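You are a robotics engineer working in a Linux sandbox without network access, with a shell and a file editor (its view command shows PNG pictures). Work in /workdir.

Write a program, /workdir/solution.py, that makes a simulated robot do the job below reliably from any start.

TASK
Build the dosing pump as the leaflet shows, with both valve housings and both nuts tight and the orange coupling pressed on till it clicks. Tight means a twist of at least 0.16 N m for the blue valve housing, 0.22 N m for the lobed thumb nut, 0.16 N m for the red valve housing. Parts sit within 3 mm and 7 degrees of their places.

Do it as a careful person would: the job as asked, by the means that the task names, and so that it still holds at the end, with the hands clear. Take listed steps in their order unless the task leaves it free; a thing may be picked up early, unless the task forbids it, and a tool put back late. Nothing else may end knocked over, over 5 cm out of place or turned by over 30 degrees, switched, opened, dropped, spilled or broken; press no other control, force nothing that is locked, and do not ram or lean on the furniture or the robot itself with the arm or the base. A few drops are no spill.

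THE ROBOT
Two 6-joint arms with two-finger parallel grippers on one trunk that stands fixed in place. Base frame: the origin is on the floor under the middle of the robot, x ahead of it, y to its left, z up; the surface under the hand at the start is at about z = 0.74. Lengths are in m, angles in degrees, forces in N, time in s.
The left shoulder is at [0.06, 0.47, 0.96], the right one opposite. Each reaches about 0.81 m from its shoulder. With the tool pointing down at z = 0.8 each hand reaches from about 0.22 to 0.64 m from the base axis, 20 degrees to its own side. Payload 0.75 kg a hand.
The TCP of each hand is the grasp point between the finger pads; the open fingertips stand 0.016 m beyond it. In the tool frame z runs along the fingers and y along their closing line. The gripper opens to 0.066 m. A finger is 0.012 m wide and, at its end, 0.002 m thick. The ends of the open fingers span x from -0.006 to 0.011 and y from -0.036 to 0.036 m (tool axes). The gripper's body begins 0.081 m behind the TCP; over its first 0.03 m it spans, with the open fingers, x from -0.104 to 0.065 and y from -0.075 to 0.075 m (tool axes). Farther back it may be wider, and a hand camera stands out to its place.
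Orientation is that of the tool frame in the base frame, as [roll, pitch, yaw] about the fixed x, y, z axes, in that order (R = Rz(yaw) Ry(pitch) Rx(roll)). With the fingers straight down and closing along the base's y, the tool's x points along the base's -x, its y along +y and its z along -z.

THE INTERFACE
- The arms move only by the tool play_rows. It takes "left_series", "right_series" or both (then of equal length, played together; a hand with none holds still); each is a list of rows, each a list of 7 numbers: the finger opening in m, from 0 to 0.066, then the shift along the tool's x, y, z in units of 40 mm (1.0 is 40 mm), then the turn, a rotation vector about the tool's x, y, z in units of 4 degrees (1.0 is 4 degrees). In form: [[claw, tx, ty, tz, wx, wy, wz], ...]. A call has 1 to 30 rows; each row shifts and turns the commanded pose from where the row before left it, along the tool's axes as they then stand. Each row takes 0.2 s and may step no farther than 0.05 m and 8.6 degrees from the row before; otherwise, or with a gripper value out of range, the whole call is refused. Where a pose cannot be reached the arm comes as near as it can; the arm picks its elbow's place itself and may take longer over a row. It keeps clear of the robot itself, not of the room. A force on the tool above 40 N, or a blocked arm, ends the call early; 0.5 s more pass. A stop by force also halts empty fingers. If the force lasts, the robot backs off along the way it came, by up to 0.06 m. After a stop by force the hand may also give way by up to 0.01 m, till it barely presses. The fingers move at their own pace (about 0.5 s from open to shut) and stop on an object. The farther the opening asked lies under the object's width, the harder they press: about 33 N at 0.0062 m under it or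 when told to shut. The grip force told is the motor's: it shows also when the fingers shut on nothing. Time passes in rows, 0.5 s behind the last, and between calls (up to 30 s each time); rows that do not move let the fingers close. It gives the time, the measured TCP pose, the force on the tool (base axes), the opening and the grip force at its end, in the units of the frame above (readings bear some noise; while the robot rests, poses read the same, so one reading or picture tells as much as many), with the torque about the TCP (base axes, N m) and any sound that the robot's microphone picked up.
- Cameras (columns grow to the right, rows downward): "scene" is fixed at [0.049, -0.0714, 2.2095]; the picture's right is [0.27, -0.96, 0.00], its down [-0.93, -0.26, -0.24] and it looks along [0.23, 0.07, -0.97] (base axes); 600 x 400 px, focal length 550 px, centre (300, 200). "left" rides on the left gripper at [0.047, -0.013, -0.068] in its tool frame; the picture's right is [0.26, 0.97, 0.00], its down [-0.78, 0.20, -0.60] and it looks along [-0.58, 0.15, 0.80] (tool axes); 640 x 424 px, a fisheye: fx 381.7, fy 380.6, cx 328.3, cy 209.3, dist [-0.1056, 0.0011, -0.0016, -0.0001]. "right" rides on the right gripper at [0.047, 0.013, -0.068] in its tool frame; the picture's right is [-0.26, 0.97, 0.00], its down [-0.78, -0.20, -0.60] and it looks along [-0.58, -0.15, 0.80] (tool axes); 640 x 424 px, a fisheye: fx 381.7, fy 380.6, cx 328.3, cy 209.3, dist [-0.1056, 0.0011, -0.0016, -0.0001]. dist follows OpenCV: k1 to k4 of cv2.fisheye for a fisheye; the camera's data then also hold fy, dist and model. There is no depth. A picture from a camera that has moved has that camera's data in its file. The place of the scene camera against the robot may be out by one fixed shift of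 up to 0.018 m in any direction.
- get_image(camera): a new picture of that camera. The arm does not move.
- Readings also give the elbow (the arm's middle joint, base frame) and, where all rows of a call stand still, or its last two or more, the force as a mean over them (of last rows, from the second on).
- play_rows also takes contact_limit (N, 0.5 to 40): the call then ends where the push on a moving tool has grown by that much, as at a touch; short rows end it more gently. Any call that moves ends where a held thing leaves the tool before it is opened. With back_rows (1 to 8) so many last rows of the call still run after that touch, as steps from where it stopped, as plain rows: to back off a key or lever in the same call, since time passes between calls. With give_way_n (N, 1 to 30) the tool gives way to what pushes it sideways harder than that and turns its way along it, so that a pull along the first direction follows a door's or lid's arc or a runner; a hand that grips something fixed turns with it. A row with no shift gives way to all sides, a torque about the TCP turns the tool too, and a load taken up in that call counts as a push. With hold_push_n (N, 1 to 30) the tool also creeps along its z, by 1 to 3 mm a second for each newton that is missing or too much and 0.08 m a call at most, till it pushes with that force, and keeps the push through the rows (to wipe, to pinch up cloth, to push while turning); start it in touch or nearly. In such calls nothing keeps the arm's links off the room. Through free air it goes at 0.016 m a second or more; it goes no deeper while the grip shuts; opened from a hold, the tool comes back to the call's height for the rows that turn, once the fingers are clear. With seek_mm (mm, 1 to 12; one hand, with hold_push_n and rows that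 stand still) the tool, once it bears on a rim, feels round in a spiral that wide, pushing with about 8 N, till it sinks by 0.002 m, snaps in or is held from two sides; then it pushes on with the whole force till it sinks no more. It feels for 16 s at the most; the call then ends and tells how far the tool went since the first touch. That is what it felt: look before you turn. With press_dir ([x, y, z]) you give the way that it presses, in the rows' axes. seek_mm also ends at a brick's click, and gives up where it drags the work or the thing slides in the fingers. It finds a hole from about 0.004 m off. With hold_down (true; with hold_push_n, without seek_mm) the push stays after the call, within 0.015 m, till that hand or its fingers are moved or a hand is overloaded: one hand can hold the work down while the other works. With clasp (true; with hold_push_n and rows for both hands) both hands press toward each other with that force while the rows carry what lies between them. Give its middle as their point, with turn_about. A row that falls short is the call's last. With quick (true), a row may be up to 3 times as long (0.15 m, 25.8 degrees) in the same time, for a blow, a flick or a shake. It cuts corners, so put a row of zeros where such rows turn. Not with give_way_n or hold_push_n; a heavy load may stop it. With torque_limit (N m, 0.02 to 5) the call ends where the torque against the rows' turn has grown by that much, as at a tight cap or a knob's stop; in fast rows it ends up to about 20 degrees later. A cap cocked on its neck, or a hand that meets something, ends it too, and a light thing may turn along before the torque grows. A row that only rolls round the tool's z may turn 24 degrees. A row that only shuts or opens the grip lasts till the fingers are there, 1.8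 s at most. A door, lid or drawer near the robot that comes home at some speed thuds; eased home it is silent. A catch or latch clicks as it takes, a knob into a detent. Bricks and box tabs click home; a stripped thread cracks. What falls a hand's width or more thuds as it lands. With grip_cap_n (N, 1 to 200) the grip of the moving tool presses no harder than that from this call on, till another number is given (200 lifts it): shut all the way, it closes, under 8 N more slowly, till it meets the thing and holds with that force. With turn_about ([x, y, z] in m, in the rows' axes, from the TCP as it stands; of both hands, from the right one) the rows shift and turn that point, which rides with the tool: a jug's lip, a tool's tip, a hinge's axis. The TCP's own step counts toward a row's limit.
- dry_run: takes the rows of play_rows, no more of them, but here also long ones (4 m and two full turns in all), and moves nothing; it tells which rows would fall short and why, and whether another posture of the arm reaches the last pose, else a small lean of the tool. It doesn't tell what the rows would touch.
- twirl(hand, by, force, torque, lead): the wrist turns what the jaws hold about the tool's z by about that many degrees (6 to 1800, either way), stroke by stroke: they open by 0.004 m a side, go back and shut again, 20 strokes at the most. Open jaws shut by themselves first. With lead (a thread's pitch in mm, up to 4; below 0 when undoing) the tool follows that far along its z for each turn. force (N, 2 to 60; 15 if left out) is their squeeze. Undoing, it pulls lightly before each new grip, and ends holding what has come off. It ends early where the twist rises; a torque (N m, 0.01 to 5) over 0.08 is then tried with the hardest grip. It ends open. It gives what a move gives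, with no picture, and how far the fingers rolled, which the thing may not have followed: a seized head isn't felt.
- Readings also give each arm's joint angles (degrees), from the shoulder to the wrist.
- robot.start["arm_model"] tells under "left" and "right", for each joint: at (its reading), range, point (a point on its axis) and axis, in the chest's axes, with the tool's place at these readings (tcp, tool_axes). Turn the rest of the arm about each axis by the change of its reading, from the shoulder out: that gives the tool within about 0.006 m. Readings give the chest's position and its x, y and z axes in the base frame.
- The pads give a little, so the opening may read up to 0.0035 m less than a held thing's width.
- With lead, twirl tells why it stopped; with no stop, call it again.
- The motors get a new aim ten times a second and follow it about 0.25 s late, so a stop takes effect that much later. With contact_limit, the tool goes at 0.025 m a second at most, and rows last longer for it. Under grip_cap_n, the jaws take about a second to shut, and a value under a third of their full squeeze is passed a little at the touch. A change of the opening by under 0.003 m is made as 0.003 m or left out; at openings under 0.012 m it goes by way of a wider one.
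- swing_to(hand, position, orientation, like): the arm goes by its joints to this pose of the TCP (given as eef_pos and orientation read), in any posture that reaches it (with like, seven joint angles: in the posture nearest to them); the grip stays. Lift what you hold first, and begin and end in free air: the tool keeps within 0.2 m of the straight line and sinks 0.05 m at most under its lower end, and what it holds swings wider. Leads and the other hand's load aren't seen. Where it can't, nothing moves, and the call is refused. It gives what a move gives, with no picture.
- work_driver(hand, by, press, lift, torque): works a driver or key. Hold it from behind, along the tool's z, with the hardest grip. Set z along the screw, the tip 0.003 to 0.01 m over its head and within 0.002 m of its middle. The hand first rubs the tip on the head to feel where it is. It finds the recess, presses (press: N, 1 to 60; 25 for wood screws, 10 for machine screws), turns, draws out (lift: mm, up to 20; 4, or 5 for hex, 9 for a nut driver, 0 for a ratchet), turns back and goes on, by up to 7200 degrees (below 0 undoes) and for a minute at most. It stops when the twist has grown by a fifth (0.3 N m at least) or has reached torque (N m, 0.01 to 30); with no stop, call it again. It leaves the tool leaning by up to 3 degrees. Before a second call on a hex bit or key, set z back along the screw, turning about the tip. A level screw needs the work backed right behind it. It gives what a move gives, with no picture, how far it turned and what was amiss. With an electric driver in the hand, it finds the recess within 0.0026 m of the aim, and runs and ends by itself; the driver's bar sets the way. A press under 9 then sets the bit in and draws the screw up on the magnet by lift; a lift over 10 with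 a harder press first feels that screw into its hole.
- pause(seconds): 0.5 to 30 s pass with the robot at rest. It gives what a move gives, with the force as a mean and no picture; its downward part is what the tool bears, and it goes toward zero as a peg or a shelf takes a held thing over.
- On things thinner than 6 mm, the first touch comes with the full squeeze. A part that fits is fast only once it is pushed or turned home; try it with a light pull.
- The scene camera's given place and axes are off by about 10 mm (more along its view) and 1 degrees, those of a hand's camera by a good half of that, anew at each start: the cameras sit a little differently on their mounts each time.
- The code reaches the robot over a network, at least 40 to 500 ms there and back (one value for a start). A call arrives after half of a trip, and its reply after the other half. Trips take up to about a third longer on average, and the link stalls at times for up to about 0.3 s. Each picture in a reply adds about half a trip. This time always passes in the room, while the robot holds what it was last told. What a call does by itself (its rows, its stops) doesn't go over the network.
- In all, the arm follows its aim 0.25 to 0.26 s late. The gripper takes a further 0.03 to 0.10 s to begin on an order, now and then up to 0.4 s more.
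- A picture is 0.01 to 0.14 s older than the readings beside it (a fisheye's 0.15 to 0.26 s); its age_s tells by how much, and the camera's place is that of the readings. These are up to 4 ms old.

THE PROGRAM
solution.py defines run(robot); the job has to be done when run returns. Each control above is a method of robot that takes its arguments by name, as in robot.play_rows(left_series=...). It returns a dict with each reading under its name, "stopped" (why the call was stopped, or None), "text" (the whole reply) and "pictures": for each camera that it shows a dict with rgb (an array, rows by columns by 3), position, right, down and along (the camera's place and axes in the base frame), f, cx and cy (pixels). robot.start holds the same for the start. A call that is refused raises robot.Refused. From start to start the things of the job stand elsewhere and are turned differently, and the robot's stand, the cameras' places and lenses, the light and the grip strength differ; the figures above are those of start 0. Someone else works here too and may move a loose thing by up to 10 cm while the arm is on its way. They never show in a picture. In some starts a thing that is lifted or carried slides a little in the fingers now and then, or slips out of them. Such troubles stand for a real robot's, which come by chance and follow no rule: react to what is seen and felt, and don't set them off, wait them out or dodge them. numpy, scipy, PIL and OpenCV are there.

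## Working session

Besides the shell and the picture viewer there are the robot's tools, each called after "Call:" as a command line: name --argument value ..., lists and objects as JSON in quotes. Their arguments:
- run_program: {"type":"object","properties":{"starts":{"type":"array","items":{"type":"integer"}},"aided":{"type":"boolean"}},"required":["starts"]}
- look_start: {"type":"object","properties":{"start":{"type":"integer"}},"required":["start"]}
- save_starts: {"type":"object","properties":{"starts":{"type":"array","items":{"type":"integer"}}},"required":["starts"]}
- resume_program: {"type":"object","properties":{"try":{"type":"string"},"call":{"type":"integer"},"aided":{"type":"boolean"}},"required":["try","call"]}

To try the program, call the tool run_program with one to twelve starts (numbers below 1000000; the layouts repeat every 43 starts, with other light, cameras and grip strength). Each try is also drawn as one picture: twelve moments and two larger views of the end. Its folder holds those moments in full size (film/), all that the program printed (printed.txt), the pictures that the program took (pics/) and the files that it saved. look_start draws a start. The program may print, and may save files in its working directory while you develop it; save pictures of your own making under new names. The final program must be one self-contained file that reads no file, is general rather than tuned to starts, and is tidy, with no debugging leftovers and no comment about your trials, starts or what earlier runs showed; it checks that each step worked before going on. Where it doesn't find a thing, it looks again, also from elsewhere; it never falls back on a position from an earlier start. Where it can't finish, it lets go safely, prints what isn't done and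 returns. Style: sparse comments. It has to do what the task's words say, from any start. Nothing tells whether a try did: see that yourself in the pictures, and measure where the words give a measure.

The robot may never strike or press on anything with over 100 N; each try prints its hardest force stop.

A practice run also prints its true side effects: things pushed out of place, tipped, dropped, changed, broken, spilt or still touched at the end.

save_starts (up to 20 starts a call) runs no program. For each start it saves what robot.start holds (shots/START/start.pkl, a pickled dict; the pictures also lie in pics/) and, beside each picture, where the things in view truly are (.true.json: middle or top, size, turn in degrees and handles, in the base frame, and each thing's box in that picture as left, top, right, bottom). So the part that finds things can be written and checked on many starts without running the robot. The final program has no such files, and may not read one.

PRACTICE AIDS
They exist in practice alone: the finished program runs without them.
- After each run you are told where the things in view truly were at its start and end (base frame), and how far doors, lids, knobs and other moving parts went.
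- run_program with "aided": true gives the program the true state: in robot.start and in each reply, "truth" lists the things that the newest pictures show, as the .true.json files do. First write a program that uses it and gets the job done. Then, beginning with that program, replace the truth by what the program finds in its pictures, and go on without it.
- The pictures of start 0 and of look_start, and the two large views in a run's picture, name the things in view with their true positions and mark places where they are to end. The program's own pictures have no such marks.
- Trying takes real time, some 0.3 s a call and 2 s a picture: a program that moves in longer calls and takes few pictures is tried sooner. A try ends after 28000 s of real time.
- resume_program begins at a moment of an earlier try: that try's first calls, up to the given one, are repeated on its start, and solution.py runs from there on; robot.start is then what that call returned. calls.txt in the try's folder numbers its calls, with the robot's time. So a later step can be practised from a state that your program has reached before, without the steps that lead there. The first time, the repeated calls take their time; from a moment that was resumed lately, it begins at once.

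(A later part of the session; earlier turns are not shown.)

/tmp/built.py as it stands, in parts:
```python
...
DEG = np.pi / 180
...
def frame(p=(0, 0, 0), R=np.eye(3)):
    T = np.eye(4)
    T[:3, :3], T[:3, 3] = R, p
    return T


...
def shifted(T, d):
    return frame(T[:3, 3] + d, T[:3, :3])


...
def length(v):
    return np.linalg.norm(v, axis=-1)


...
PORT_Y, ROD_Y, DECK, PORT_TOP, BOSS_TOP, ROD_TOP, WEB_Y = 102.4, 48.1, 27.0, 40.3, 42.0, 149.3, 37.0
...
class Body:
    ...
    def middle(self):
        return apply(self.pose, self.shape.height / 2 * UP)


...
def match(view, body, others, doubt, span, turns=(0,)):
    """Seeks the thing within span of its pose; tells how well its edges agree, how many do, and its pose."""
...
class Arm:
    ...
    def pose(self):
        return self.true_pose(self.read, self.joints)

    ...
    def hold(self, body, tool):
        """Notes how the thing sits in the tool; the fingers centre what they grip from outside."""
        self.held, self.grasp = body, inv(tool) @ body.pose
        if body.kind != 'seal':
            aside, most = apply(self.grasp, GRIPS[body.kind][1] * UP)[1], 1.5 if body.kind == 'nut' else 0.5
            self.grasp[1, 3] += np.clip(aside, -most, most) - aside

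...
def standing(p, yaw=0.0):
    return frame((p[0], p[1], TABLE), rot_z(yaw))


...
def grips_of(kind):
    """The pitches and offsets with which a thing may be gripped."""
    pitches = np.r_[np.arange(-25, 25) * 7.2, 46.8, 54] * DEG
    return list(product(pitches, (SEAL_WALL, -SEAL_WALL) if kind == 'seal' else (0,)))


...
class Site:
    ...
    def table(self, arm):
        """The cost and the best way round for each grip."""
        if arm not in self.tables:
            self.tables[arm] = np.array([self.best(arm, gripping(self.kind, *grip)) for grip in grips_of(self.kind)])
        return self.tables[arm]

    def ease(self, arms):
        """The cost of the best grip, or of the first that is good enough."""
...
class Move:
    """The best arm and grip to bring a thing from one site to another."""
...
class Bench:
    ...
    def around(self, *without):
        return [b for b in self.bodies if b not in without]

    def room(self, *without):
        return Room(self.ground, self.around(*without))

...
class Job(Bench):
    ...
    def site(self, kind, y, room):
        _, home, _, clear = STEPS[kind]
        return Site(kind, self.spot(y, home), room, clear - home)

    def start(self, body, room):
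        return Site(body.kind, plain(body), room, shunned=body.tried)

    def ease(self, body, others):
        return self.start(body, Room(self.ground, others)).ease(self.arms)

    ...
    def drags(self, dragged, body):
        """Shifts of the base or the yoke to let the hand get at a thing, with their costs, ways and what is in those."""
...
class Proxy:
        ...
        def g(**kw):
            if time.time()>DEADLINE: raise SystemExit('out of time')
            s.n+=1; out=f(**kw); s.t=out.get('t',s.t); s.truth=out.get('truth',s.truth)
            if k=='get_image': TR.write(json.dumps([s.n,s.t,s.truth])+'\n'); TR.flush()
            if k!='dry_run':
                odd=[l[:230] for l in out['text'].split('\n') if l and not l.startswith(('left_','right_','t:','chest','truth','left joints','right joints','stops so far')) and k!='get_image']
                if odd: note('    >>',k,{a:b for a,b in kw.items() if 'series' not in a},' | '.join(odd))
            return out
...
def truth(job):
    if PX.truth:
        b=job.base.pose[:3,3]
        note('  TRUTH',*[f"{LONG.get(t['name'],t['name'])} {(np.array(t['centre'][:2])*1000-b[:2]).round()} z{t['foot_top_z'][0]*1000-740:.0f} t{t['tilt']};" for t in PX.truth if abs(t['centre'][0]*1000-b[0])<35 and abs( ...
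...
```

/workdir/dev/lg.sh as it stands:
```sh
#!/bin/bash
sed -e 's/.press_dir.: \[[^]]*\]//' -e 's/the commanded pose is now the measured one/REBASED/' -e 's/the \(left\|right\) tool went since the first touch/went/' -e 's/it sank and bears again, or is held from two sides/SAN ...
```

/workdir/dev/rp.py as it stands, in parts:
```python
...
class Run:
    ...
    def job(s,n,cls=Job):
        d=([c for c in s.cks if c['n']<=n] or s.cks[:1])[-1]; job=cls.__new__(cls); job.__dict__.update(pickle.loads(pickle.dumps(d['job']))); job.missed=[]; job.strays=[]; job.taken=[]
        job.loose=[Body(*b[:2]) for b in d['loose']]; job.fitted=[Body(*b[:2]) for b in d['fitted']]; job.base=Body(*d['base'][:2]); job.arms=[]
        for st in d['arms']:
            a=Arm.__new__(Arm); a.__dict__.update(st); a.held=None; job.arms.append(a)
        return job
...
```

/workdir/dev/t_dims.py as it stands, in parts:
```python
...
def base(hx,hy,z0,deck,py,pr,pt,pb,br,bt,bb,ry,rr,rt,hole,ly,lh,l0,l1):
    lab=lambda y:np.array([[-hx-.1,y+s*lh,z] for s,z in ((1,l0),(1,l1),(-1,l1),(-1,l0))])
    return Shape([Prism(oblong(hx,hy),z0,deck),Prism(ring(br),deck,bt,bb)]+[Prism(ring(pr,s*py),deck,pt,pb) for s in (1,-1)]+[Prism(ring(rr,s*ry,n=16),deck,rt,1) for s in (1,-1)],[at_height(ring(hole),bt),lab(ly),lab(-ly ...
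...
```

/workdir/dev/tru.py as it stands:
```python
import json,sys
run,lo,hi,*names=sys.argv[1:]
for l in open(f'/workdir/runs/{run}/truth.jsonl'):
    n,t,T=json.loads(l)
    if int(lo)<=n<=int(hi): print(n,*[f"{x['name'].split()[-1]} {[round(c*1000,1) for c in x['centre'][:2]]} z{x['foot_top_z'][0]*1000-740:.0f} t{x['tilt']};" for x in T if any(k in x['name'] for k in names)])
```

View /tmp/a.png

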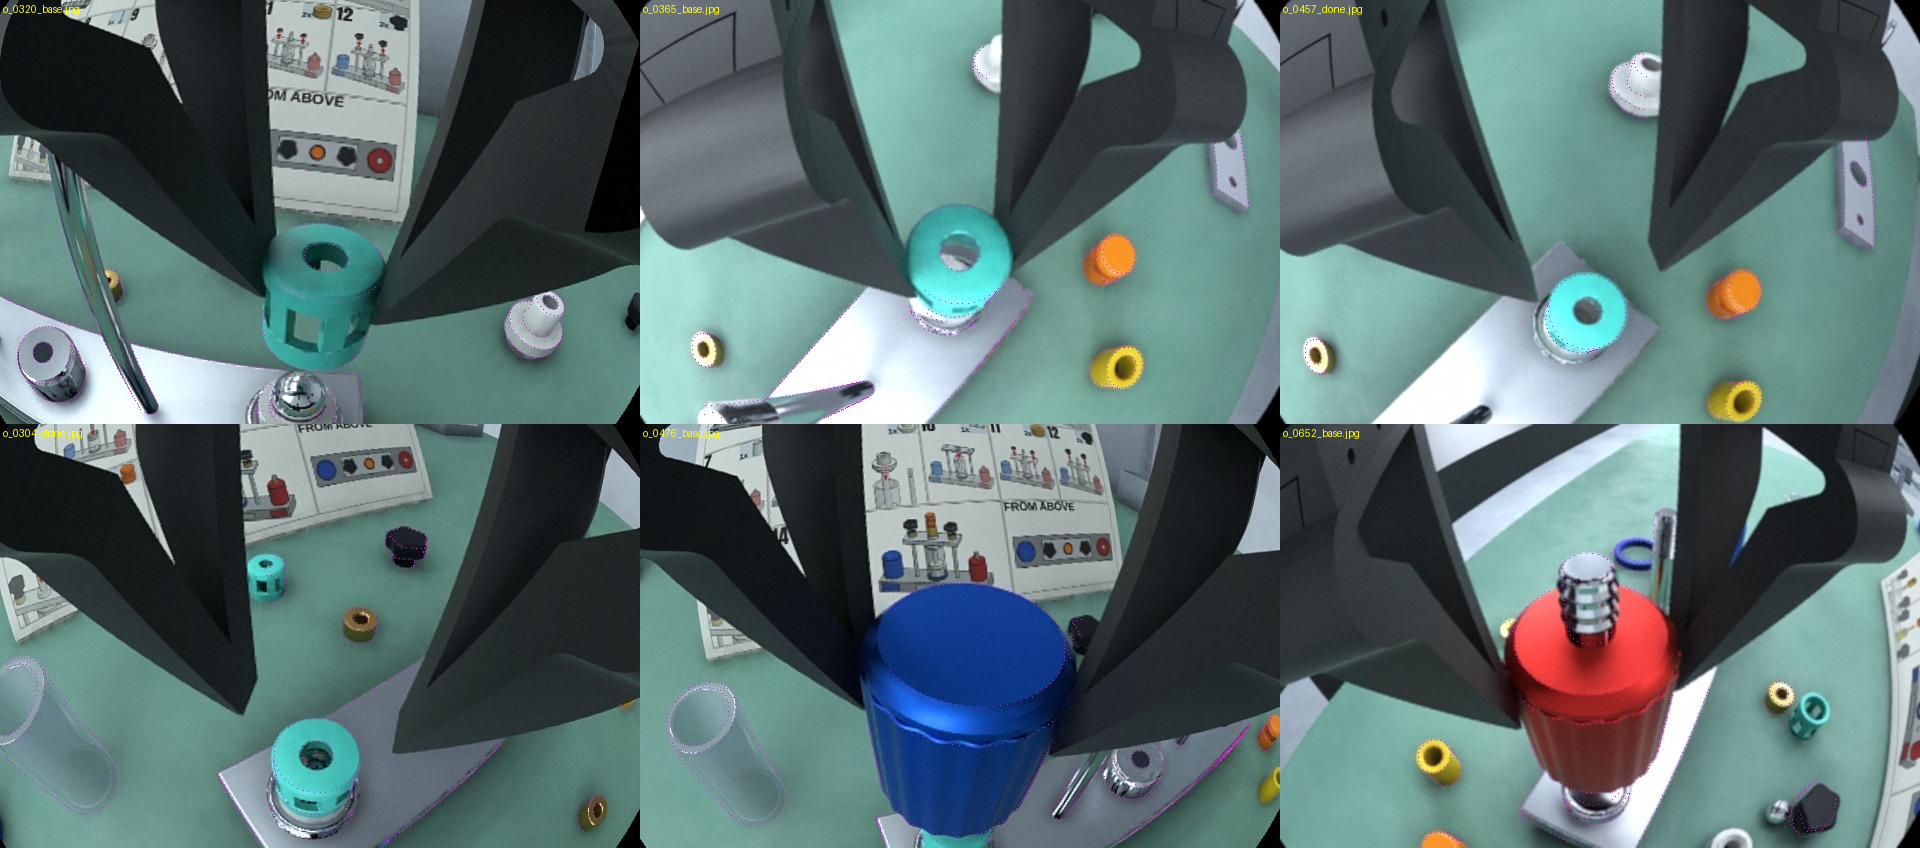

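```bash
cd /workdir/dev; cat > t_cage.py <<'E'
import re,glob,json,sys,numpy as np
kind=sys.argv[1]; L={'cage':'ball cage','seat':'valve seat'}[kind]
rows=[]
for d in sorted(glob.glob('/workdir/runs/04[1-9]_*')+glob.glob('/workdir/runs/05[35]_*')):
    try: log=open(d+'/log.txt').read().split('\n'); tr={t[0]:t[2] for t in map(json.loads,open(d+'/truth.jsonl'))}
    except: continue
    cur=None
    for l in log:
        if ' MOVE ' in l or 'RELAY' in l or 'CHECKPOINT' in l:
            if cur: rows.append(cur)
            cur=[d.split('/')[-1]] if f'MOVE {kind}' in l else None
        elif cur is not None:
            m=re.match(r'\s*(\d+)\s+(press|seek) off \[(.*?)\].*F \[(.*?)\]',l)
            if m: o=np.array(m[3].split(),float); cur.append('%s%.1f/%.1f'%(m[2][0],o[2],np.hypot(*o[:2])))
            m=re.match(r'\s*(\d+)\s+hold.*foot \[(.*?)\]',l)
            if m and len(cur)>1 and tr.get(int(m[1])):
                p=np.array(m[2].split(),float); c=[t for t in tr[int(m[1])] if t['name']==L and np.hypot(*(np.array(t['centre'][:2])*1000-p[:2]))<25]
                if c: cur.append('(T%.0f)'%(c[0]['centre'][2]*1000-740-(11.65 if kind=='cage' else 10.2)))
            if 'TROUBLE' in l: cur.append('!')
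n=0
for r in rows:
    if len(r)>1:
        n+=1
        if any(x[0]=='s' for x in r[1:]): print(*r[:14])
first=[float(r[1][1:].split('/')[0]) for r in rows if len(r)>1 and r[1][0]=='p']
print(n,np.percentile(first,[0,5,25,50,75,90,95,100]))
E
python3 t_cage.py cage; python3 t_cage.py seat
```

```text
041_start45 p2.1/1.7 s2.1/5.7 (T68) p1.6/1.2 p1.6/1.2 s-1.4/5.6 (T49)
041_start47 p3.6/1.8 s0.1/2.2 (T50)
041_start47 p3.3/1.5 s1.2/2.8 (T50)
041_start51 p2.7/1.1 s0.5/0.5 (T50)
041_start59 p3.3/2.4 s-0.5/1.5 (T50)
046_start105 p2.0/0.4 p1.6/0.6 s0.9/0.3 (T50)
046_start90 p2.7/1.8 s-1.2/1.1 (T49)
046_start90 p1.6/2.0 p1.6/2.0 s-0.8/5.0 (T51)
046_start99 p3.2/1.0 s0.7/1.2 (T50)
049_start132 p2.7/2.8 p2.2/2.7 s-0.5/4.5 (T50)
049_start144 p2.2/2.9 s-1.7/2.0 (T49)
049_start146 p3.2/2.1 s0.2/1.3 (T49)
049_start91 p2.1/3.0 s-1.2/3.3 (T50)
049_start93 p3.6/1.5 s3.7/4.1 (T52) p2.9/3.3 s1.4/1.1 (T49)
053_start21 p2.3/0.6 p2.3/0.6 s2.4/0.1
053_start26 p1.8/1.4 p1.7/1.7 s0.7/0.5
055_start64 p3.7/1.9 s2.0/2.7 (T50)
055_start64 p2.0/1.5 p2.0/1.6 s1.2/2.4 (T49)
055_start66 p3.8/1.6 s1.3/3.3 (T50)
055_start68 p4.0/1.4 s1.4/2.1 (T50)
055_start71 p2.4/2.4 s3.4/10.9 (T63) ! (T27)
055_start71 p20.6/7.3 s10.3/17.4 (T71) p8.3/1.4 s8.8/2.3 (T57) p8.7/2.2 s7.9/2.9 (T56) p7.9/1.4 (T65) p8.0/1.5 s11.0/3.7
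055_start72 p3.2/1.8 s-0.9/1.7 (T50)
111 [-1.1  -0.5   0.3   0.8   1.5   2.8   3.48 20.6 ]
041_start45 p5.1/2.5 p4.2/1.6 s0.2/0.1 (T34)
041_start47 p7.0/0.8 s0.1/0.5 (T33)
041_start50 p5.8/2.2 p5.8/2.3 s-1.6/1.9 (T33)
041_start51 p5.4/0.9 s-2.6/6.5 (T33)
041_start54 p7.5/0.6 s0.9/0.6 (T33)
041_start57 p4.9/2.1 p4.4/1.5 s0.2/2.4 (T35)
041_start57 p5.4/1.2 p5.0/0.7 s-1.1/0.4 (T33)
041_start58 p5.1/1.4 p4.4/0.6 s-0.9/0.5 (T33)
041_start59 p6.1/0.5 s-0.7/1.4 (T33)
041_start60 p5.2/1.0 s-0.5/1.2 (T33)
041_start62 p5.5/0.5 p5.4/0.3 s-0.6/0.8 (T33)
046_start100 p5.5/1.7 p5.1/2.0 s-1.3/2.1 (T33)
046_start100 p6.8/0.2 s-0.0/0.4 (T33)
046_start102 p7.1/0.3 s0.1/0.5 (T33)
046_start105 p6.2/1.1 p5.8/0.8 s-0.3/0.2 (T33)
046_start87 p6.5/0.7 s0.3/0.3 (T33)
046_start87 p4.6/1.7 s-1.6/1.1 (T33)
046_start88 p6.1/0.3 p5.7/0.7 s1.6/2.5 (T34)
046_start88 p4.8/0.8 s-1.5/0.3 (T33)
046_start90 p7.5/0.6 s0.6/0.4 (T33)
046_start91 p4.7/1.3 p4.4/0.7 s-1.5/0.7 (T33)
046_start91 p6.0/1.3 s0.4/0.9 (T33)
046_start93 p5.0/1.6 p4.6/0.9 s0.3/1.6 (T35)
046_start94 p6.4/0.6 p6.4/0.4 s-0.3/0.6 (T33)
046_start94 p4.2/0.1 s-1.7/0.5 (T33)
046_start96 p7.3/1.6 s0.3/0.5 (T34)
046_start99 p6.6/1.3 p6.5/1.1 s0.0/0.7 (T33)
046_start99 p6.0/0.2 s0.0/0.2 (T33)
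049_start129 p5.8/1.9 s-0.3/1.8 (T33)
049_start132 p7.4/0.4 s0.1/1.5 (T33)
049_start138 p5.6/0.6 p2.7/0.5 s-0.8/1.5 (T33)
049_start141 p5.9/0.9 s-0.3/0.9 (T33)
049_start141 p7.1/0.5 s0.3/1.8 (T34)
049_start144 p5.9/2.4 s-0.6/2.0 (T33)
049_start87 p4.7/1.6 p3.5/1.1 s-1.4/1.0 (T33)
049_start91 p5.2/1.8 p4.6/0.9 s0.1/0.8 (T35)
049_start93 p5.3/1.8 p3.8/1.4 s0.1/0.7 (T34)
049_start99 p7.0/1.5 s0.6/0.6 (T33)
053_start22 p6.3/0.9 p6.3/0.7 s0.1/0.6
053_start23 p5.3/1.7 p5.1/1.2 s-0.7/0.7
053_start23 p5.7/1.6 s-0.7/1.6
053_start29 p5.7/2.0 s-0.9/1.0
053_start29 p5.8/0.1 p5.6/0.1 s-1.2/0.8
053_start31 p7.0/1.0 s-0.4/3.1
055_start64 p6.8/1.6 s0.8/1.6 (T33)
055_start72 p7.8/0.7 s7.3/3.4 (T41) p7.9/3.3 s7.5/5.6 (T50) (T56) p6.0/0.4 s1.1/0.9 (T34)
055_start73 p7.0/0.9 s-0.1/0.5 (T33)
055_start73 p6.0/1.9 p4.5/2.3 s0.1/3.5 (T34)
119 [-1.1 -0.8 -0.1  1.8  5.7  6.8  7.1  7.8]
```

```bash
cd /workdir; dev/lg.sh 055_start74 170 | tail -12 | cut -c1-160; echo; dev/lg.sh 055_start70 170 | grep -E "TROUBLE|RELAY|DRAG|CHECKPOINT|MOVE|STRAY|FELL|heard|found" | cut -c1-130 | awk 'NR<=24 || NR%8==0' | head -40; echo; dev/lg.sh 055_start68 170 | grep -E "TROUBLE|RELAY|DRAG|CHECKPOINT|MOVE|STRAY|FELL|heard|found" | cut -c1-130; echo;  dev/lg.sh 055_start66 170 | grep -B6 -A4 -E "DRAG" | cut -c1-150;  dev/lg.sh 055_start109 170 | grep -B3 -E "DRAG" | cut -c1-150; dev/lg.sh 055_start71 170 | head -17 | cut -c1-150
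```

```text
  47   look ball support 0.63 patch 0.56 [-0.3 -1.2] tilt -1 [  27.    8.  140.   -5.   32. -116.]
  51   approach 5 [ 0.5  0.1 -0.7 -0.2 -0.  -0.3]
  53   shut 14.7 11.5 support 0.64 [-0.4  1.2] [ 5.2  0.5 13.5]
  55   hold 14.7 n 37 support 0.31 fav 0.33 [0.1 0.3 0.2] [-0.  0.  0.] est lean 0.4 foot [ 297.3 -358.5  761.1]
  58   hold 14.7 n 37 support 0.44 fav 0.33 [0.  0.1 0.2] [-0.  0.  0.] est lean 0.4 foot [ 531.4 -338.8  769.3]
  58   bare 1.00 of 133
  63   touch off [ 0.7 -0.4 -0.2] tilt [-0.2  0.2 -0.1] F [-4.1 -1.1  2.2] t 126.2
  67 TROUBLE no grip to drag with
  67 TROUBLE no grip to drag with
  67 TROUBLE no grip to drag with
  67 TROUBLE no grip to drag with
  67 TROUBLE no grip to drag with

  44 CHECKPOINT survey t 82.6 clock 23:01:27 cpu 17
  44 RELAY cage right cost 10.2 at [498. -77. 752.] to [342. -68. 740.] lean 0
  67 RELAY ball left cost 11.0 at [517.  15. 748.] to [310.  44. 740.] lean 0
  94 RELAY blue left cost 14.2 at [627.  10. 765.] to [334.   4. 740.] lean 0
 124 MOVE seat right cost 5.0 at [295. -28. 750.] to [ 433. -151.  773.]
 154 RELAY piston right cost 9.3 at [ 328. -226.  806.] to [270. -52. 740.] lean 0
 179 RELAY red right cost 15.4 at [ 319. -126.  761.] to [ 574. -420.  740.] lean 0
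 205 RELAY cage right cost 10.5 at [340. -67. 752.] to [ 534. -332.  740.] lean 0
 231 MOVE seat right cost 5.4 at [366. 104. 750.] to [ 432. -357.  774.]
 267 CHECKPOINT seat t 432.4 clock 23:07:36 cpu 87
 267 RELAY cage right cost 10.7 at [ 534. -332.  752.] to [ 518. -268.  740.] lean 0
 292 RELAY cage right cost 10.3 at [ 518. -268.  752.] to [ 526. -348.  740.] lean 0
 316 RELAY cage right cost 10.9 at [ 526. -348.  752.] to [ 518. -276.  740.] lean 0
 342 MOVE ball right cost 6.2 at [311.  44. 748.] to [ 431. -355.  790.]
 368 RELAY cage right cost 10.3 at [ 519. -276.  752.] to [ 526. -348.  740.] lean 0
 394 RELAY cage right cost 10.9 at [ 527. -348.  752.] to [ 518. -276.  740.] lean 0
 419 RELAY cage right cost 10.3 at [ 517. -277.  752.] to [ 526. -348.  740.] lean 0
 446 RELAY cage right cost 10.9 at [ 527. -348.  752.] to [ 518. -276.  740.] lean 0
 473 RELAY cage right cost 10.3 at [ 518. -276.  752.] to [ 526. -348.  740.] lean 0
 500 RELAY cage right cost 10.9 at [ 527. -348.  752.] to [ 518. -276.  740.] lean 0
 523 RELAY cage right cost 10.3 at [ 518. -276.  752.] to [ 526. -348.  740.] lean 0
 547 RELAY cage right cost 10.9 at [ 526. -349.  752.] to [ 518. -276.  740.] lean 0
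 573 RELAY cage right cost 10.3 at [ 519. -276.  752.] to [ 526. -348.  740.] lean 0
 600 RELAY cage right cost 10.9 at [ 527. -348.  752.] to [ 518. -276.  740.] lean 0
 784 RELAY cage right cost 10.3 at [ 519. -277.  752.] to [ 526. -348.  740.] lean 0
 968 RELAY cage right cost 10.9 at [ 528. -347.  752.] to [ 518. -276.  740.] lean 0
1173 RELAY cage right cost 10.9 at [ 529. -347.  752.] to [ 518. -276.  740.] lean 0
1353 RELAY cage right cost 10.3 at [ 518. -277.  752.] to [ 526. -348.  740.] lean 0
1533 RELAY cage right cost 10.9 at [ 526. -347.  752.] to [ 518. -276.  740.] lean 0
1751 RELAY cage right cost 10.9 at [ 526. -348.  752.] to [ 518. -276.  740.] lean 0

  44 CHECKPOINT survey t 82.3 clock 23:01:31 cpu 18
  44 MOVE seat left cost 4.0 at [596. 360. 750.] to [425.  57. 773.]
  70 RELAY seat left cost 11.1 at [500.  56. 750.] to [278. 116. 740.] lean 0
  95 MOVE seat right cost 4.3 at [279. 114. 750.] to [ 425. -148.  774.]
 124 CHECKPOINT seat t 203.7 clock 23:03:31 cpu 29
 124 MOVE ball left cost 3.8 at [602. 123. 748.] to [425.  57. 792.]
 159 MOVE ball right cost 4.7 at [351.  11. 748.] to [ 425. -148.  791.]
 189 CHECKPOINT ball t 292.4 clock 23:04:43 cpu 37
 189 MOVE cage left cost 5.6 at [381. 372. 752.] to [425.  57. 790.]
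 223 MOVE cage right cost 8.7 at [231. -56. 752.] to [ 425. -148.  789.]
 260 CHECKPOINT cage t 393.2 clock 23:06:40 cpu 45
 260 MOVE blue left cost 6.9 at [268.  13. 765.] to [427.  56. 776.]
 424 CHECKPOINT blue t 626.2 clock 23:11:09 cpu 57
 424 RELAY red left cost 24.1 at [514. 145. 761.] to [270. -13. 761.] lean 90
 453 RELAY red left cost 17.5 at [270.  20. 761.] to [326. 100. 740.] lean 0
 481 MOVE red right cost 7.0 at [326. 100. 774.] to [ 425. -148.  775.]
 619 CHECKPOINT red t 932.2 clock 23:17:13 cpu 81
 619 TROUBLE no way to bring the seal to its place
 619 TROUBLE no way to bring the seal to its place
 619 TROUBLE no way to bring the seal to its place
 619 TROUBLE no way to bring the seal to its place
 619 TROUBLE no way to bring the seal to its place

   0 START clock 22:59:11
  44 survey 20 [('ball', np.float64(0.49))]
  44   TRUTH
  44 CHECKPOINT survey t 80.7 clock 23:01:39 cpu 18
  47   look yoke support 0.76 patch 0.87 [0.8 0.3] tilt -7 [ 42.  11. 136.   1.  42.  30.]
  52   approach 6 [ 0.5  0.8  0.3  0.  -0.   0.4]
  59 DRAG web [35. -0.  0.] right 50.8 [31.8 -0.5 -0.3] [-1.4 -1.3  0.9]
  62 MOVE seat right cost 4.4 at [299. -47. 750.] to [ 393. -100.  773.]
  65   look seat support 0.58 patch 0.85 [0.  0.6] tilt 21 [ 59.  29. 104.   7.  30. -27.]
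  70   approach 6 [ 1.3  0.6  1.1  0.1 -0.1  0. ]
  72   shut 22.7 22.2 support 0.60 [ 0.1 -0.2] [ 4.5  0.5 13. ]
  44 CHECKPOINT survey t 96.2 clock 23:02:08 cpu 19
  47   look yoke support 0.76 patch 0.87 [0.2 0.4] tilt -7 [ 42.  12. 136.   0.  41.  30.]
  52   approach 6 [-0.5 -0.1  0.7 -0.1  0.2 -0.1]
  59 DRAG web [35. -0.  0.] right 50.8 [32.7 -0.5 -0. ] [-1.7 -1.2 -0.4]
   0 START clock 22:58:59
  44 survey 20 []
  44   TRUTH
  44 CHECKPOINT survey t 78.0 clock 23:00:36 cpu 16
  48   base support 0.72 n 853 [0.3 0.2 1.5] z 1.5 yaw -0.6
  67     >> {} stop2: the arm was blocked; REBASED
  68 DRAG boss [-14.  14.   0.] right 32.9 [-0.9  4.9 -0.9] [ 3.3  4.  -2.6]
  73   base support 0.74 n 950 [-0.3 -0.2  0.2] z 1.7 yaw -0.5
  77   base support 0.74 n 791 [ 0.  -0.1 -0.3] z 1.4 yaw -0.5
  94     >> {} stop2: the arm was blocked; REBASED
  95 DRAG boss [-14.  14.   0.] right 32.9 [-1.3  5.6 -0.1] [-0.9 -3.3  0.3]
 100   base support 0.75 n 931 [-0.5  0.1  0.2] z 1.6 yaw -0.4
 104   base support 0.74 n 1135 [ 0.5 -0.2 -0.5] z 1.1 yaw -0.2
 124     >> {} stop2: the arm was blocked; REBASED
 125 DRAG boss [-14.  14.   0.] right 32.9 [-2.1  5.2 -0.2] [-2.7 -3.1 -0.1]
 130   base support 0.71 n 1296 [-0.6  0.2  0.4] z 1.5 yaw -0.1
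 130 RELAY ball left cost 13.3 at [487.  19. 748.] to [550. 420. 740.] lean 0
```

```bash
cd /workdir; grep -H "DRAG" runs/0[45]*/log.txt | cut -c6-130; cd dev; cat > t_x.py <<'E'
from rp import *
r=Run('055_start74'); job=r.job(0); b=next(b for b in job.loose if b.kind=='yoke')
ball=min((x for x in job.loose if x.kind=='ball'),key=lambda x:length(x.middle-b.middle)); ball.pose=standing((531,-339))
print(b.middle,[(o.kind,o.middle[:2].round()) for o in job.loose if length(o.middle-b.middle)<200],job.base.middle)
o=sorted(job.drags(b,b),key=front)[:3]; print([(round(c,1),s.round(),[x.kind for x in bl]) for c,s,w,bl in o])
for y in (WEB_Y,-WEB_Y):
    for sh in (0,o[0][1]):
        w=Body('web',shifted(b.pose@frame((0,y,0)),sh)); s=job.start(w,job.room(b)); m=Move(job.arms,s,s); print(y,sh,m.cost,[(round(g[0]/DEG),round(c,1)) for g,c in zip(grips_of('web'),s.table(job.arms[1])[:,0]) if c<99])
r=Run('055_start68'); job=r.job(619); b=next(b for b in job.loose if b.kind=='seal')
print(b.middle,[(o.kind,o.middle[:2].round()) for o in job.loose if length(o.middle-b.middle)<150],job.base.middle, job.ease(b,job.around(b)),job.ease(b,[]))
s=job.site('seal',0,job.room(b)); print(s.ease(job.arms), job.site('seal',0,job.room(*job.loose)).ease(job.arms))
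st=job.start(b,job.room(b))
for a in job.arms: print(a.name,[(round(g[0]/DEG),g[1],round(c,1)) for g,c in zip(grips_of('seal'),st.table(a)[:,0]) if c<99]); print([(round(g[0]/DEG),g[1],round(c,1)) for g,c in zip(grips_of('seal'),s.table(a)[:,0]) if c<99])
r=Run('055_start70'); job=r.job(300); b=next(b for b in job.loose if b.kind=='seal')
print(b.middle,[(o.kind,o.middle[:2].round()) for o in job.loose if length(o.middle-b.middle)<150],job.base.middle, job.ease(b,job.around(b)),job.ease(b,[]),job.ease(b,job.around(*job.loose)))
ball=min((x for x in job.loose if x.kind=='ball'),key=lambda x:length(x.middle-b.middle)); print(ball.middle,job.ease(ball,job.around(ball)),job.ease(ball,job.around(ball,b)),job.ease(ball,job.around(*job.loose)), job.ease(b,job.around(ball,b)))
E
python3 t_x.py | sed 's/np.float64//g' | cut -c1-420
```

```text
041_start50/log.txt:  87 DRAG [-25. -25.   0.] right 33.0 [-26.3 -21.5  -0.4] [ 4.6  3.6 -1.2]
046_start93/log.txt:  89 DRAG [-25. -25.   0.] right 33.0 [-27.8 -22.7  -0.3] [ 2.2  0.6 -3.3]
046_start93/log.txt: 664 DRAG [9. 7. 0.] left 33.0 [ 1.   1.9 -0.1] [-2.8  2.9  2.3]
049_start93/log.txt:  86 DRAG [-25. -25.   0.] right 33.0 [-25.7 -22.4  -1. ] [ 4.2  6.1 -1.6]
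053_start24/log.txt:  88 DRAG [-14. -14.   0.] right 32.800000000000004 [-14.7 -11.3  -0.4] [ 2.3  4.  -0.1]
053_start28/log.txt:  66 DRAG [-14.  14.   0.] right 33.0 [-0.3  3.5 -0.1] [ -3.7 -11.2   1.4]
053_start28/log.txt:  96 DRAG [-14.  14.   0.] right 33.0 [-0.3  4.5 -0.6] [-2.8 -7.9 -0.2]
053_start28/log.txt: 123 DRAG [-18.   8.   0.] right 33.0 [-7.4 -1.  -0.3] [-1.6 -6.9 -0.6]
055_start109/log.txt:  59 DRAG web [35. -0.  0.] right 50.8 [32.7 -0.5 -0. ] [-1.7 -1.2 -0.4]
055_start66/log.txt:  59 DRAG web [35. -0.  0.] right 50.8 [31.8 -0.5 -0.3] [-1.4 -1.3  0.9]
055_start67/log.txt:  86 DRAG boss [-18.  -8.   0.] right 32.9 [-14.8  -8.2  -0.5] [ 2.7  2.3 -6. ]
055_start67/log.txt: 146 DRAG boss [-35.   0.   0.] right 32.9 [-31.2  -6.7  -0.6] [-0.1 -2.3 -0.3]
055_start67/log.txt: 195 DRAG boss [18.  6.  0.] left 32.9 [-0.1  0.  -0.1] [-0.5  6.8 -0.2]
055_start67/log.txt: 248 DRAG boss [18.  7.  0.] right 32.9 [14.3  6.4 -0.9] [2.4 5.  2.1]
055_start71/log.txt:  68 DRAG boss [-14.  14.   0.] right 32.9 [-0.9  4.9 -0.9] [ 3.3  4.  -2.6]
055_start71/log.txt:  95 DRAG boss [-14.  14.   0.] right 32.9 [-1.3  5.6 -0.1] [-0.9 -3.3  0.3]
055_start71/log.txt: 125 DRAG boss [-14.  14.   0.] right 32.9 [-2.1  5.2 -0.2] [-2.7 -3.1 -0.1]
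055_start72/log.txt: 276 DRAG boss [ -8. -18.   0.] right 0.0 [0. 0. 0.] [3.4 2.9 0.8]
055_start72/log.txt: 302 DRAG boss [-13. -32.   0.] right 33.0 [-17.2 -31.3  -0. ] [ 3.3  3.1 -2.6]
055_start72/log.txt: 325 DRAG boss [ 6. 10.  0.] right 33.0 [ 0.4  0.7 -0.4] [-17.8  -9.   -5.1]
055_start72/log.txt: 402 DRAG boss [ 5. 10.  0.] right 33.0 [ 0.3 -0.  -0.4] [-13.5  -7.5  -3.7]
055_start72/log.txt: 464 DRAG boss [16. 23.  0.] right 33.0 [ 1.1  1.6 -0.2] [11.6  7.   4.5]
055_start72/log.txt: 748 DRAG boss [ 7. 12.  0.] right 33.0 [ 0.5  0.3 -0.2] [-2.9 -3.  -0.5]
055_start72/log.txt: 923 DRAG boss [ 7. 12.  0.] right 33.0 [ 0.5  0.3 -0.2] [-8.6 -4.9 -2.4]
[ 235.91 -327.46  745.  ] [('yoke', array([ 236., -327.])), ('sleeve', array([ 271., -432.])), ('barrel', array([ 240., -162.]))] [ 379.69 -295.24  814.65]
[((6.9), array([46., 19.,  0.]), []), ((7.7), array([46., 46.,  0.]), []), ((8.9), array([50., -0.,  0.]), ['sleeve'])]
37.0 0 3.797727056454847 [(-22, (2.5)), (-14, (1.9)), (-7, (3.0)), (29, (4.6))]
37.0 [46.19 19.13  0.  ] 5.5874952600112175 [(-14, (5.1)), (-7, (4.7)), (0, (4.6)), (7, (2.8)), (14, (5.1)), (22, (6.1))]
-37.0 0 6.721480646850533 [(-14, (3.4))]
-37.0 [46.19 19.13  0.  ] 8.891571289377891 [(7, (4.4)), (14, (6.7))]
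[528.12 342.76 743.75] [('barrel', array([508., 269.])), ('seal', array([528., 343.]))] [424.84 -45.69 814.64] 1.358784954822903 1.358784954822903
7.158353712052467 6.010891642237608
left [(-43, 19.9, (7.4)), (-43, -19.9, (7.5)), (-36, 19.9, (4.4)), (-36, -19.9, (4.7)), (-29, 19.9, (3.3)), (-29, -19.9, (3.5)), (-22, 19.9, (2.4)), (-22, -19.9, (2.6)), (-14, 19.9, (1.7)), (-14, -19.9, (2.0)), (-7, 19.9, (1.4)), (-7, -19.9, (1.6)), (0, 19.9, (1.2)), (0, -19.9, (1.8)), (7, 19.9, (1.3)), (7, -19.9, (1.6)), (14, 19.9, (1.4)), (14, -19.9, (1.8)), (22, 19.9, (2.0)), (22, -19.9, (2.2)), (29, 19.9, (2.5)),
[]
right []
[(-50, 19.9, (10.7)), (50, -19.9, (7.2))]
[ 532.12 -193.15  743.75] [('cage', array([ 534., -332.])), ('seal', array([ 532., -193.])), ('ball', array([ 539., -189.]))] [ 431.16 -252.43  814.05] inf 1.3834082279253788 1.6608304916902756
[ 539.49 -189.25  748.  ] inf 1.4889516383943362 1.4889516383943362 1.6608304916902756
```

```bash
cd /workdir; sed -n 56,69p runs/055_start71/calls.txt | cut -c1-260; dev/lg.sh 055_start72 170 | grep -E "TROUBLE|RELAY|DRAG|CHECKPOINT|MOVE|STRAY|FELL|heard|found|stop2" | cut -c1-130 | head -40
```

```text
56 115.2 s play_rows
57 116.2 s play_rows
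58 117.2 s play_rows
59 118.2 s play_rows
60 119.2 s play_rows
61 120.2 s play_rows
62 121.4 s play_rows
63 122.4 s play_rows
64 123.4 s play_rows
65 124.3 s play_rows
66 125.3 s play_rows
67 126.8 s play_rows
68 127.5 s play_rows
69 128.3 s play_rows
 128 CHECKPOINT survey t 273.3 clock 23:04:20 cpu 64
 128 MOVE seat left cost 4.3 at [492. 227. 750.] to [431. -43. 773.]
 156 MOVE seat right cost 4.5 at [528. -67. 750.] to [ 418. -260.  772.]
 209 CHECKPOINT seat t 434.9 clock 23:06:51 cpu 74
 209 MOVE ball left cost 4.9 at [246. -99. 748.] to [431. -43. 792.]
 254   found ball 1 [531.  28. 748.] score 0.47 False
 257   found ball 2 [405. -10. 748.] score 0.72 False
 257 MOVE ball right cost 7.4 at [406. -10. 748.] to [ 419. -260.  790.]
 269     >> {} stop2: the force on the tool passed its limit at 40 N (the readings are from after the stop); REBASED
 269 TROUBLE the fingers did not get round the ball
 275     >> {} stop2: the force on the tool passed its limit at 40 N (the readings are from after the stop); REBASED
 276 DRAG boss [ -8. -18.   0.] right 0.0 [0. 0. 0.] [3.4 2.9 0.8]
 302 DRAG boss [-13. -32.   0.] right 33.0 [-17.2 -31.3  -0. ] [ 3.3  3.1 -2.6]
 306 RELAY ball right cost 12.8 at [428. -19. 748.] to [ 374. -372.  740.] lean 0
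 309   STRAY ball [428. -19. 748.]
 309 TROUBLE the ball is no longer there
 313   found ball 1 [323.  20. 748.] score 0.47 False
 316   found ball 2 [322.  19. 748.] score 0.50 False
 325 DRAG boss [ 6. 10.  0.] right 33.0 [ 0.4  0.7 -0.4] [-17.8  -9.   -5.1]
 330 MOVE ball right cost 3.8 at [323.  17. 748.] to [ 417. -281.  792.]
 358 CHECKPOINT ball t 649.4 clock 23:10:00 cpu 101
 358 MOVE cage right cost 7.3 at [245.  68. 752.] to [ 418. -278.  789.]
 402 DRAG boss [ 5. 10.  0.] right 33.0 [ 0.3 -0.  -0.4] [-13.5  -7.5  -3.7]
 407 MOVE cage left cost 8.6 at [496.  25. 752.] to [412. -76. 791.]
 446 CHECKPOINT cage t 782.6 clock 23:13:02 cpu 112
 463     >> {} stop2: the force on the tool passed its limit at 40 N (the readings are from after the stop); REBASED
 464 DRAG boss [16. 23.  0.] right 33.0 [ 1.1  1.6 -0.2] [11.6  7.   4.5]
 469 MOVE blue left cost 9.6 at [388. 313. 765.] to [413. -75. 776.]
 737 CHECKPOINT blue t 1200.2 clock 23:21:14 cpu 142
 748 DRAG boss [ 7. 12.  0.] right 33.0 [ 0.5  0.3 -0.2] [-2.9 -3.  -0.5]
 753 RELAY red left cost 23.3 at [652. 172. 761.] to [220. -26. 761.] lean 90
 779 MOVE red right cost 15.4 at [245. -50. 761.] to [ 418. -282.  776.]
 913 CHECKPOINT red t 1519.3 clock 23:27:55 cpu 171
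 923 DRAG boss [ 7. 12.  0.] right 33.0 [ 0.5  0.3 -0.2] [-8.6 -4.9 -2.4]
 928 MOVE seal right cost 11.5 at [296. -77. 744.] to [ 412. -180.  783.]
 955 CHECKPOINT seal t 1589.3 clock 23:29:10 cpu 181
 955 MOVE barrel right cost 4.8 at [315.  98. 777.] to [ 412. -180.  777.]
 987 CHECKPOINT barrel t 1632.2 clock 23:30:00 cpu 186
 994   found piston 2 [ 500. -257.  752.] score 0.35 False
1006   found piston 3 [ 500. -257.  752.] score 0.31 True
```

```bash
cd /workdir; dev/lg.sh 055_start72 170 | awk '$1<=128 || ($1>=209 && $1<=330) || ($1>=987 && $1<=1120)' | cut -c1-165; python3 dev/tru.py 055_start72 209 320 ball | cut -c1-120 | uniq -f1
```

```text
   0 START clock 22:58:59
  44 survey 18 [('seat', np.float64(0.45)), ('piston', np.float64(0.32)), ('ball', np.float64(0.32))]
  86 survey 17 [('seat', np.float64(0.46)), ('ball', np.float64(0.34))]
 128 survey 18 [('seat', np.float64(0.42)), ('seal', np.float64(0.32)), ('ball', np.float64(0.3))]
 128   TRUTH
 128 CHECKPOINT survey t 273.3 clock 23:04:20 cpu 64
 128 MOVE seat left cost 4.3 at [492. 227. 750.] to [431. -43. 773.]
 209   base support 0.75 n 587 [0.  0.1 1. ] z 1.0 yaw 0.6
 209   gauge seat support 0.56 [ 0.4  0.2 -1.8] z 31.3 own 0.95
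 209   TRUTH seat [-2. 98.] z33 t0; seat [  -2. -106.] z33 t0;
 209 CHECKPOINT seat t 434.9 clock 23:06:51 cpu 74
 209 MOVE ball left cost 4.9 at [246. -99. 748.] to [431. -43. 792.]
 215   look ball support 0.77 patch 0.54 [-10.7  -3.3] tilt 21 [-65.  57.  53. -18.  64.  73.]
 218   look ball support 0.82 patch 0.55 [-0.1 -0.3] tilt 22 [-67.  56.  54. -19.  63.  73.]
 227   approach 10 [-0.6 -0.3  2.6 -0.  -0.  -0. ]
 229   shut 14.7 10.1 support 0.90 [ 0.6 -1.1] [1.9 0.  9.7]
 231   hold 14.7 n 31 support 0.84 fav 0.33 [-0.1 -0.1 -0.1] [-0. -0.  0.] est lean 0.5 foot [ 234.4 -100.7  760.2]
 231   short 3
 234   hold 14.7 n 31 support 0.40 fav 0.33 [0.3 0.1 0.6] [ 0.  0. -0.] est lean 0.5 foot [430.6 -42.2 813.5]
 234   base support 0.49 n 970 [-11.7 -11.9  -1.9] z -0.9 yaw -1.0
 237   hold 14.7 n 31 support 0.40 fav 0.33 [0.2 0.2 0.4] [ 0.  0. -0.] est lean 0.5 foot [423.8 -55.7 813. ]
 243   approach True 7 off [ 0.1 -0.8  2.4] tilt [-0.1  0.  -0. ] F [-6.2  8.7  0.4] t 479.1
 244   approach True 2 off [ 0.8 -0.6  2.3] tilt [-0.1  0.  -0. ] F [-2.1  2.8  1.3] t 480.0
 248   base support 0.65 n 806 [ 0.2 -0.6 -0.4] z -1.3 yaw -1.0
 248   gauge ball 0.56 bore 0.57
 254   found ball 1 [531.  28. 748.] score 0.47 False
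 257   found ball 2 [405. -10. 748.] score 0.72 False
 257 MOVE ball right cost 7.4 at [406. -10. 748.] to [ 419. -260.  790.]
 260   look ball support 0.48 patch -0.00 [  4.7 -11.3] tilt 0 [ 53.  59.  43.  -3.  79. -41.]
 263   look ball support 0.50 patch -0.18 [10.1 -0.1] tilt 0 [ 53.  57.  49.  -3.  76. -41.]
 266   look ball support 0.39 patch 0.06 [7.8 2.1] tilt 0 [ 52.  59.  44.  -3.  78. -42.]
 269     >> {} stop2: the force on the tool passed its limit at 40 N (the readings are from after the stop); REBASED
 269   approach 3 [ -0.7  -2.5 -24.4  -1.3   0.7   0. ]
 269 TROUBLE the fingers did not get round the ball
 273   base support 0.70 n 559 [11.5 10.9  1.7] z 0.4 yaw 0.7
 275     >> {} stop2: the force on the tool passed its limit at 40 N (the readings are from after the stop); REBASED
 276 DRAG boss [ -8. -18.   0.] right 0.0 [0. 0. 0.] [3.4 2.9 0.8]
 280   base support 0.80 n 706 [ 0.1  0.6 -0.3] z 0.1 yaw 0.7
 284   base support 0.73 n 1150 [-0.2  0.2  1.3] z 1.4 yaw 0.8
 302 DRAG boss [-13. -32.   0.] right 33.0 [-17.2 -31.3  -0. ] [ 3.3  3.1 -2.6]
 306   base support 0.68 n 1224 [ 0.1 -0.2 -0.1] z 1.3 yaw 1.5
 306 RELAY ball right cost 12.8 at [428. -19. 748.] to [ 374. -372.  740.] lean 0
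 309   STRAY ball [428. -19. 748.]
 309   look ball support 0.00 patch 0.00 [0. 0.] tilt 0 [51. 61. 40. -3. 80. -7.]
 309 TROUBLE the ball is no longer there
 313   found ball 1 [323.  20. 748.] score 0.47 False
 316   found ball 2 [322.  19. 748.] score 0.50 False
 319   base support 0.78 n 1256 [-0.1 -0.8 -0. ] z 1.3 yaw 1.4
 325 DRAG boss [ 6. 10.  0.] right 33.0 [ 0.4  0.7 -0.4] [-17.8  -9.   -5.1]
 330   base support 0.77 n 1219 [-0.4 -0.5  0.1] z 1.3 yaw 1.4
 330 MOVE ball right cost 3.8 at [323.  17. 748.] to [ 417. -281.  792.]
 987   base support 0.76 n 748 [ 0.2 -0.3  0.2] z 0.7 yaw 2.3
 987   gauge barrel support 0.73 [-0.1 -0.2  0.5] z 36.5 own 0.99
 987   TRUTH ball [   1. -106.] z47 t9; cage [-6. 98.] z50 t0; seat [   1. -106.] z33 t0; ball [-5. 98.] z47 t9; cage [   1. -106.] z50 t0; seal [-2. -3.] z28 t0; ba
 987 CHECKPOINT barrel t 1632.2 clock 23:30:00 cpu 186
 994   found piston 2 [ 500. -257.  752.] score 0.35 False
1003   ways 96/-158 0.21 0.32; 0/66 0.09 0.04; 96/22 0.13 -0.00; 96/-46 0.02 0.01; 96/80 0.00 0.00;
1006   found piston 3 [ 500. -257.  752.] score 0.31 True
1009   found piston 4 [ 500. -257.  752.] score 0.31 True
1012   found piston 5 [ 500. -257.  752.] score 0.31 True
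1021   found piston 8 [ 499. -217.  752.] score 0.33 False
1030   ways 96/170 0.18 0.28; 96/9 0.07 0.02; 96/-58 0.01 -0.01; 96/-41 0.00 0.00; 0/112 0.00 0.00;
1033   found piston 9 [ 499. -217.  752.] score 0.33 True
1036   found piston 10 [ 499. -217.  752.] score 0.34 True
1039   found piston 11 [ 499. -217.  752.] score 0.32 True
1045   found piston 13 [ 557. -239.  806.] score 0.31 False
1054   ways 0/-134 0.74 0.57; 96/-147 0.30 0.36; 96/-171 0.23 0.38; 96/158 0.24 0.35; 96/-50 0.16 0.25;
1054 MOVE piston right cost 3.2 at [ 557. -237.  806.] to [ 412. -180.  783.]
1057   look piston support 0.68 patch 0.71 [-0.   0.2] tilt 0 [ 26.  45.  49.  -2.  88. -21.]
1069   approach 13 [ 0.4  0.2  0.   0.1 -0.1 -0. ]
1071   shut 11.1 33.1 support 0.70 [-0.5 -0.2] [ 3.1 -0.2 11.4]
1074   hold 10.8 n 345 support 0.55 fav 0.45 [ 1.7  1.4 23.8] [-0.5  0.9 -0. ] est lean 1.3 foot [ 552.8 -238.6  741.2]
1074   short 0
1077   hold 10.8 n 345 support 0.74 fav 0.33 [0.9 0.1 0.1] [-0.1  0.4  0. ] est lean 0.5 foot [ 411.8 -182.1  866.2]
1077   base support 0.83 n 705 [ 0.4  0.5 -0.4] z 0.3 yaw 2.3
1078 TROUBLE the piston has slid in the fingers
1082   hold 10.8 n 345 support 0.61 fav 0.33 [-0.7 -0.  -0. ] [-0.1 -0.4  0. ] est lean 0.9 foot [ 304.3 -179.4  768.1]
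1082   bare 0.94 of 54
1087   touch off [-0.3 -0.1 -0.3] tilt [ 0.1 -0.1  0.1] F [0.8 0.9 1.8] t 1758.0
1091 MOVE piston right cost 3.2 at [ 302. -180.  806.] to [ 413. -180.  782.]
1095   look piston support 0.75 patch 0.72 [-1.2 -1. ] tilt 0 [ 51.  10. 106.  -2.  65. -31.]
1100   approach 6 [0.2 0.2 0.8 0.1 0.  0. ]
1102   shut 11.1 33.0 support 0.69 [0.1 0.4] [ 2.1 -0.3 10.3]
1105   hold 11.1 n 320 support 0.96 fav 0.33 [-0.3 -0.2  0. ] [ 0.1 -0.1  0. ] est lean 0.2 foot [ 298.7 -182.   765.5]
1105   short 0
1108   hold 11.1 n 320 support 0.78 fav 0.33 [0.3 0.  0.1] [ 0.   0.1 -0. ] est lean 0.6 foot [ 412.6 -180.8  870.8]
1108   base support 0.77 n 865 [-0.  -0.5  0. ] z 0.3 yaw 2.3
1112   approach True 5 off [-0.5 -0.4 69.6] tilt [-0.1 -0.1  0. ] F [2.  0.8 2. ] t 1786.8
1113   press off [ 1.4  0.9 38.2] tilt [-0.1 -0.2 -0.1] F [1.1 1.  1.3] t 1790.7
1114   press off [1.6 1.2 6.1] tilt [-0.1 -0.2 -0.3] F [1.  0.4 1.4] t 1794.7
1115   hold 11.1 n 320 support 0.90 fav 0.33 [-0.   0.1  0. ] [-0. -0.  0.] est lean 0.3 foot [ 412.9 -180.3  787.5]
1120   base support 0.75 n 1158 [ 0.1  0.1 -0.2] z 0.1 yaw 2.3
1120   gauge piston support 0.81 [-0.2 -0.2  0.4] z 42.4 own 0.84
1120   TRUTH ball [   0. -106.] z47 t9; cage [-7. 98.] z50 t0; seat [   0. -106.] z33 t0; ball [-6. 98.] z47 t9; cage [   0. -106.] z50 t0; seal [-3. -3.] z28 t0; ba
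1120 CHECKPOINT piston t 1800.7 clock 23:32:31 cpu 209
1120 MOVE gland right cost 5.5 at [ 475. -384.  757.] to [ 413. -180.  843.]
209 ball [323.0, 15.0] z0 t0; cage [503.0, 33.0] z0 t0; ball [245.0, -99.0] z0 t0; cage [245.0, 66.0] z0 t0;
229 ball [323.0, 15.0] z0 t0; cage [503.0, 33.0] z0 t0; ball [245.0, -99.0] z0 t1; cage [245.0, 66.0] z0 t0;
231 ball [323.0, 15.0] z0 t0; cage [503.0, 33.0] z0 t0; ball [244.0, -96.0] z21 t2; cage [245.0, 66.0] z0 t0;
234 ball [323.0, 15.0] z0 t0; cage [503.0, 33.0] z0 t0; ball [438.0, -35.0] z73 t2; cage [245.0, 66.0] z0 t0;
237 ball [323.0, 15.0] z0 t0; cage [503.0, 33.0] z0 t0; ball [431.0, -49.0] z73 t1; cage [245.0, 66.0] z0 t0;
248 ball [323.0, 15.0] z0 t0; cage [503.0, 33.0] z0 t0; ball [430.0, -48.0] z47 t9; cage [245.0, 66.0] z0 t0;
273 ball [323.0, 15.0] z0 t0; cage [503.0, 33.0] z0 t0; ball [430.0, -49.0] z47 t9; cage [245.0, 66.0] z0 t0;
280 ball [323.0, 15.0] z0 t0; cage [503.0, 33.0] z0 t0; ball [430.0, -48.0] z48 t4; cage [245.0, 66.0] z0 t0;
306 ball [323.0, 15.0] z0 t0; cage [503.0, 33.0] z0 t0; ball [412.0, -79.0] z48 t3; cage [245.0, 66.0] z0 t0;
```

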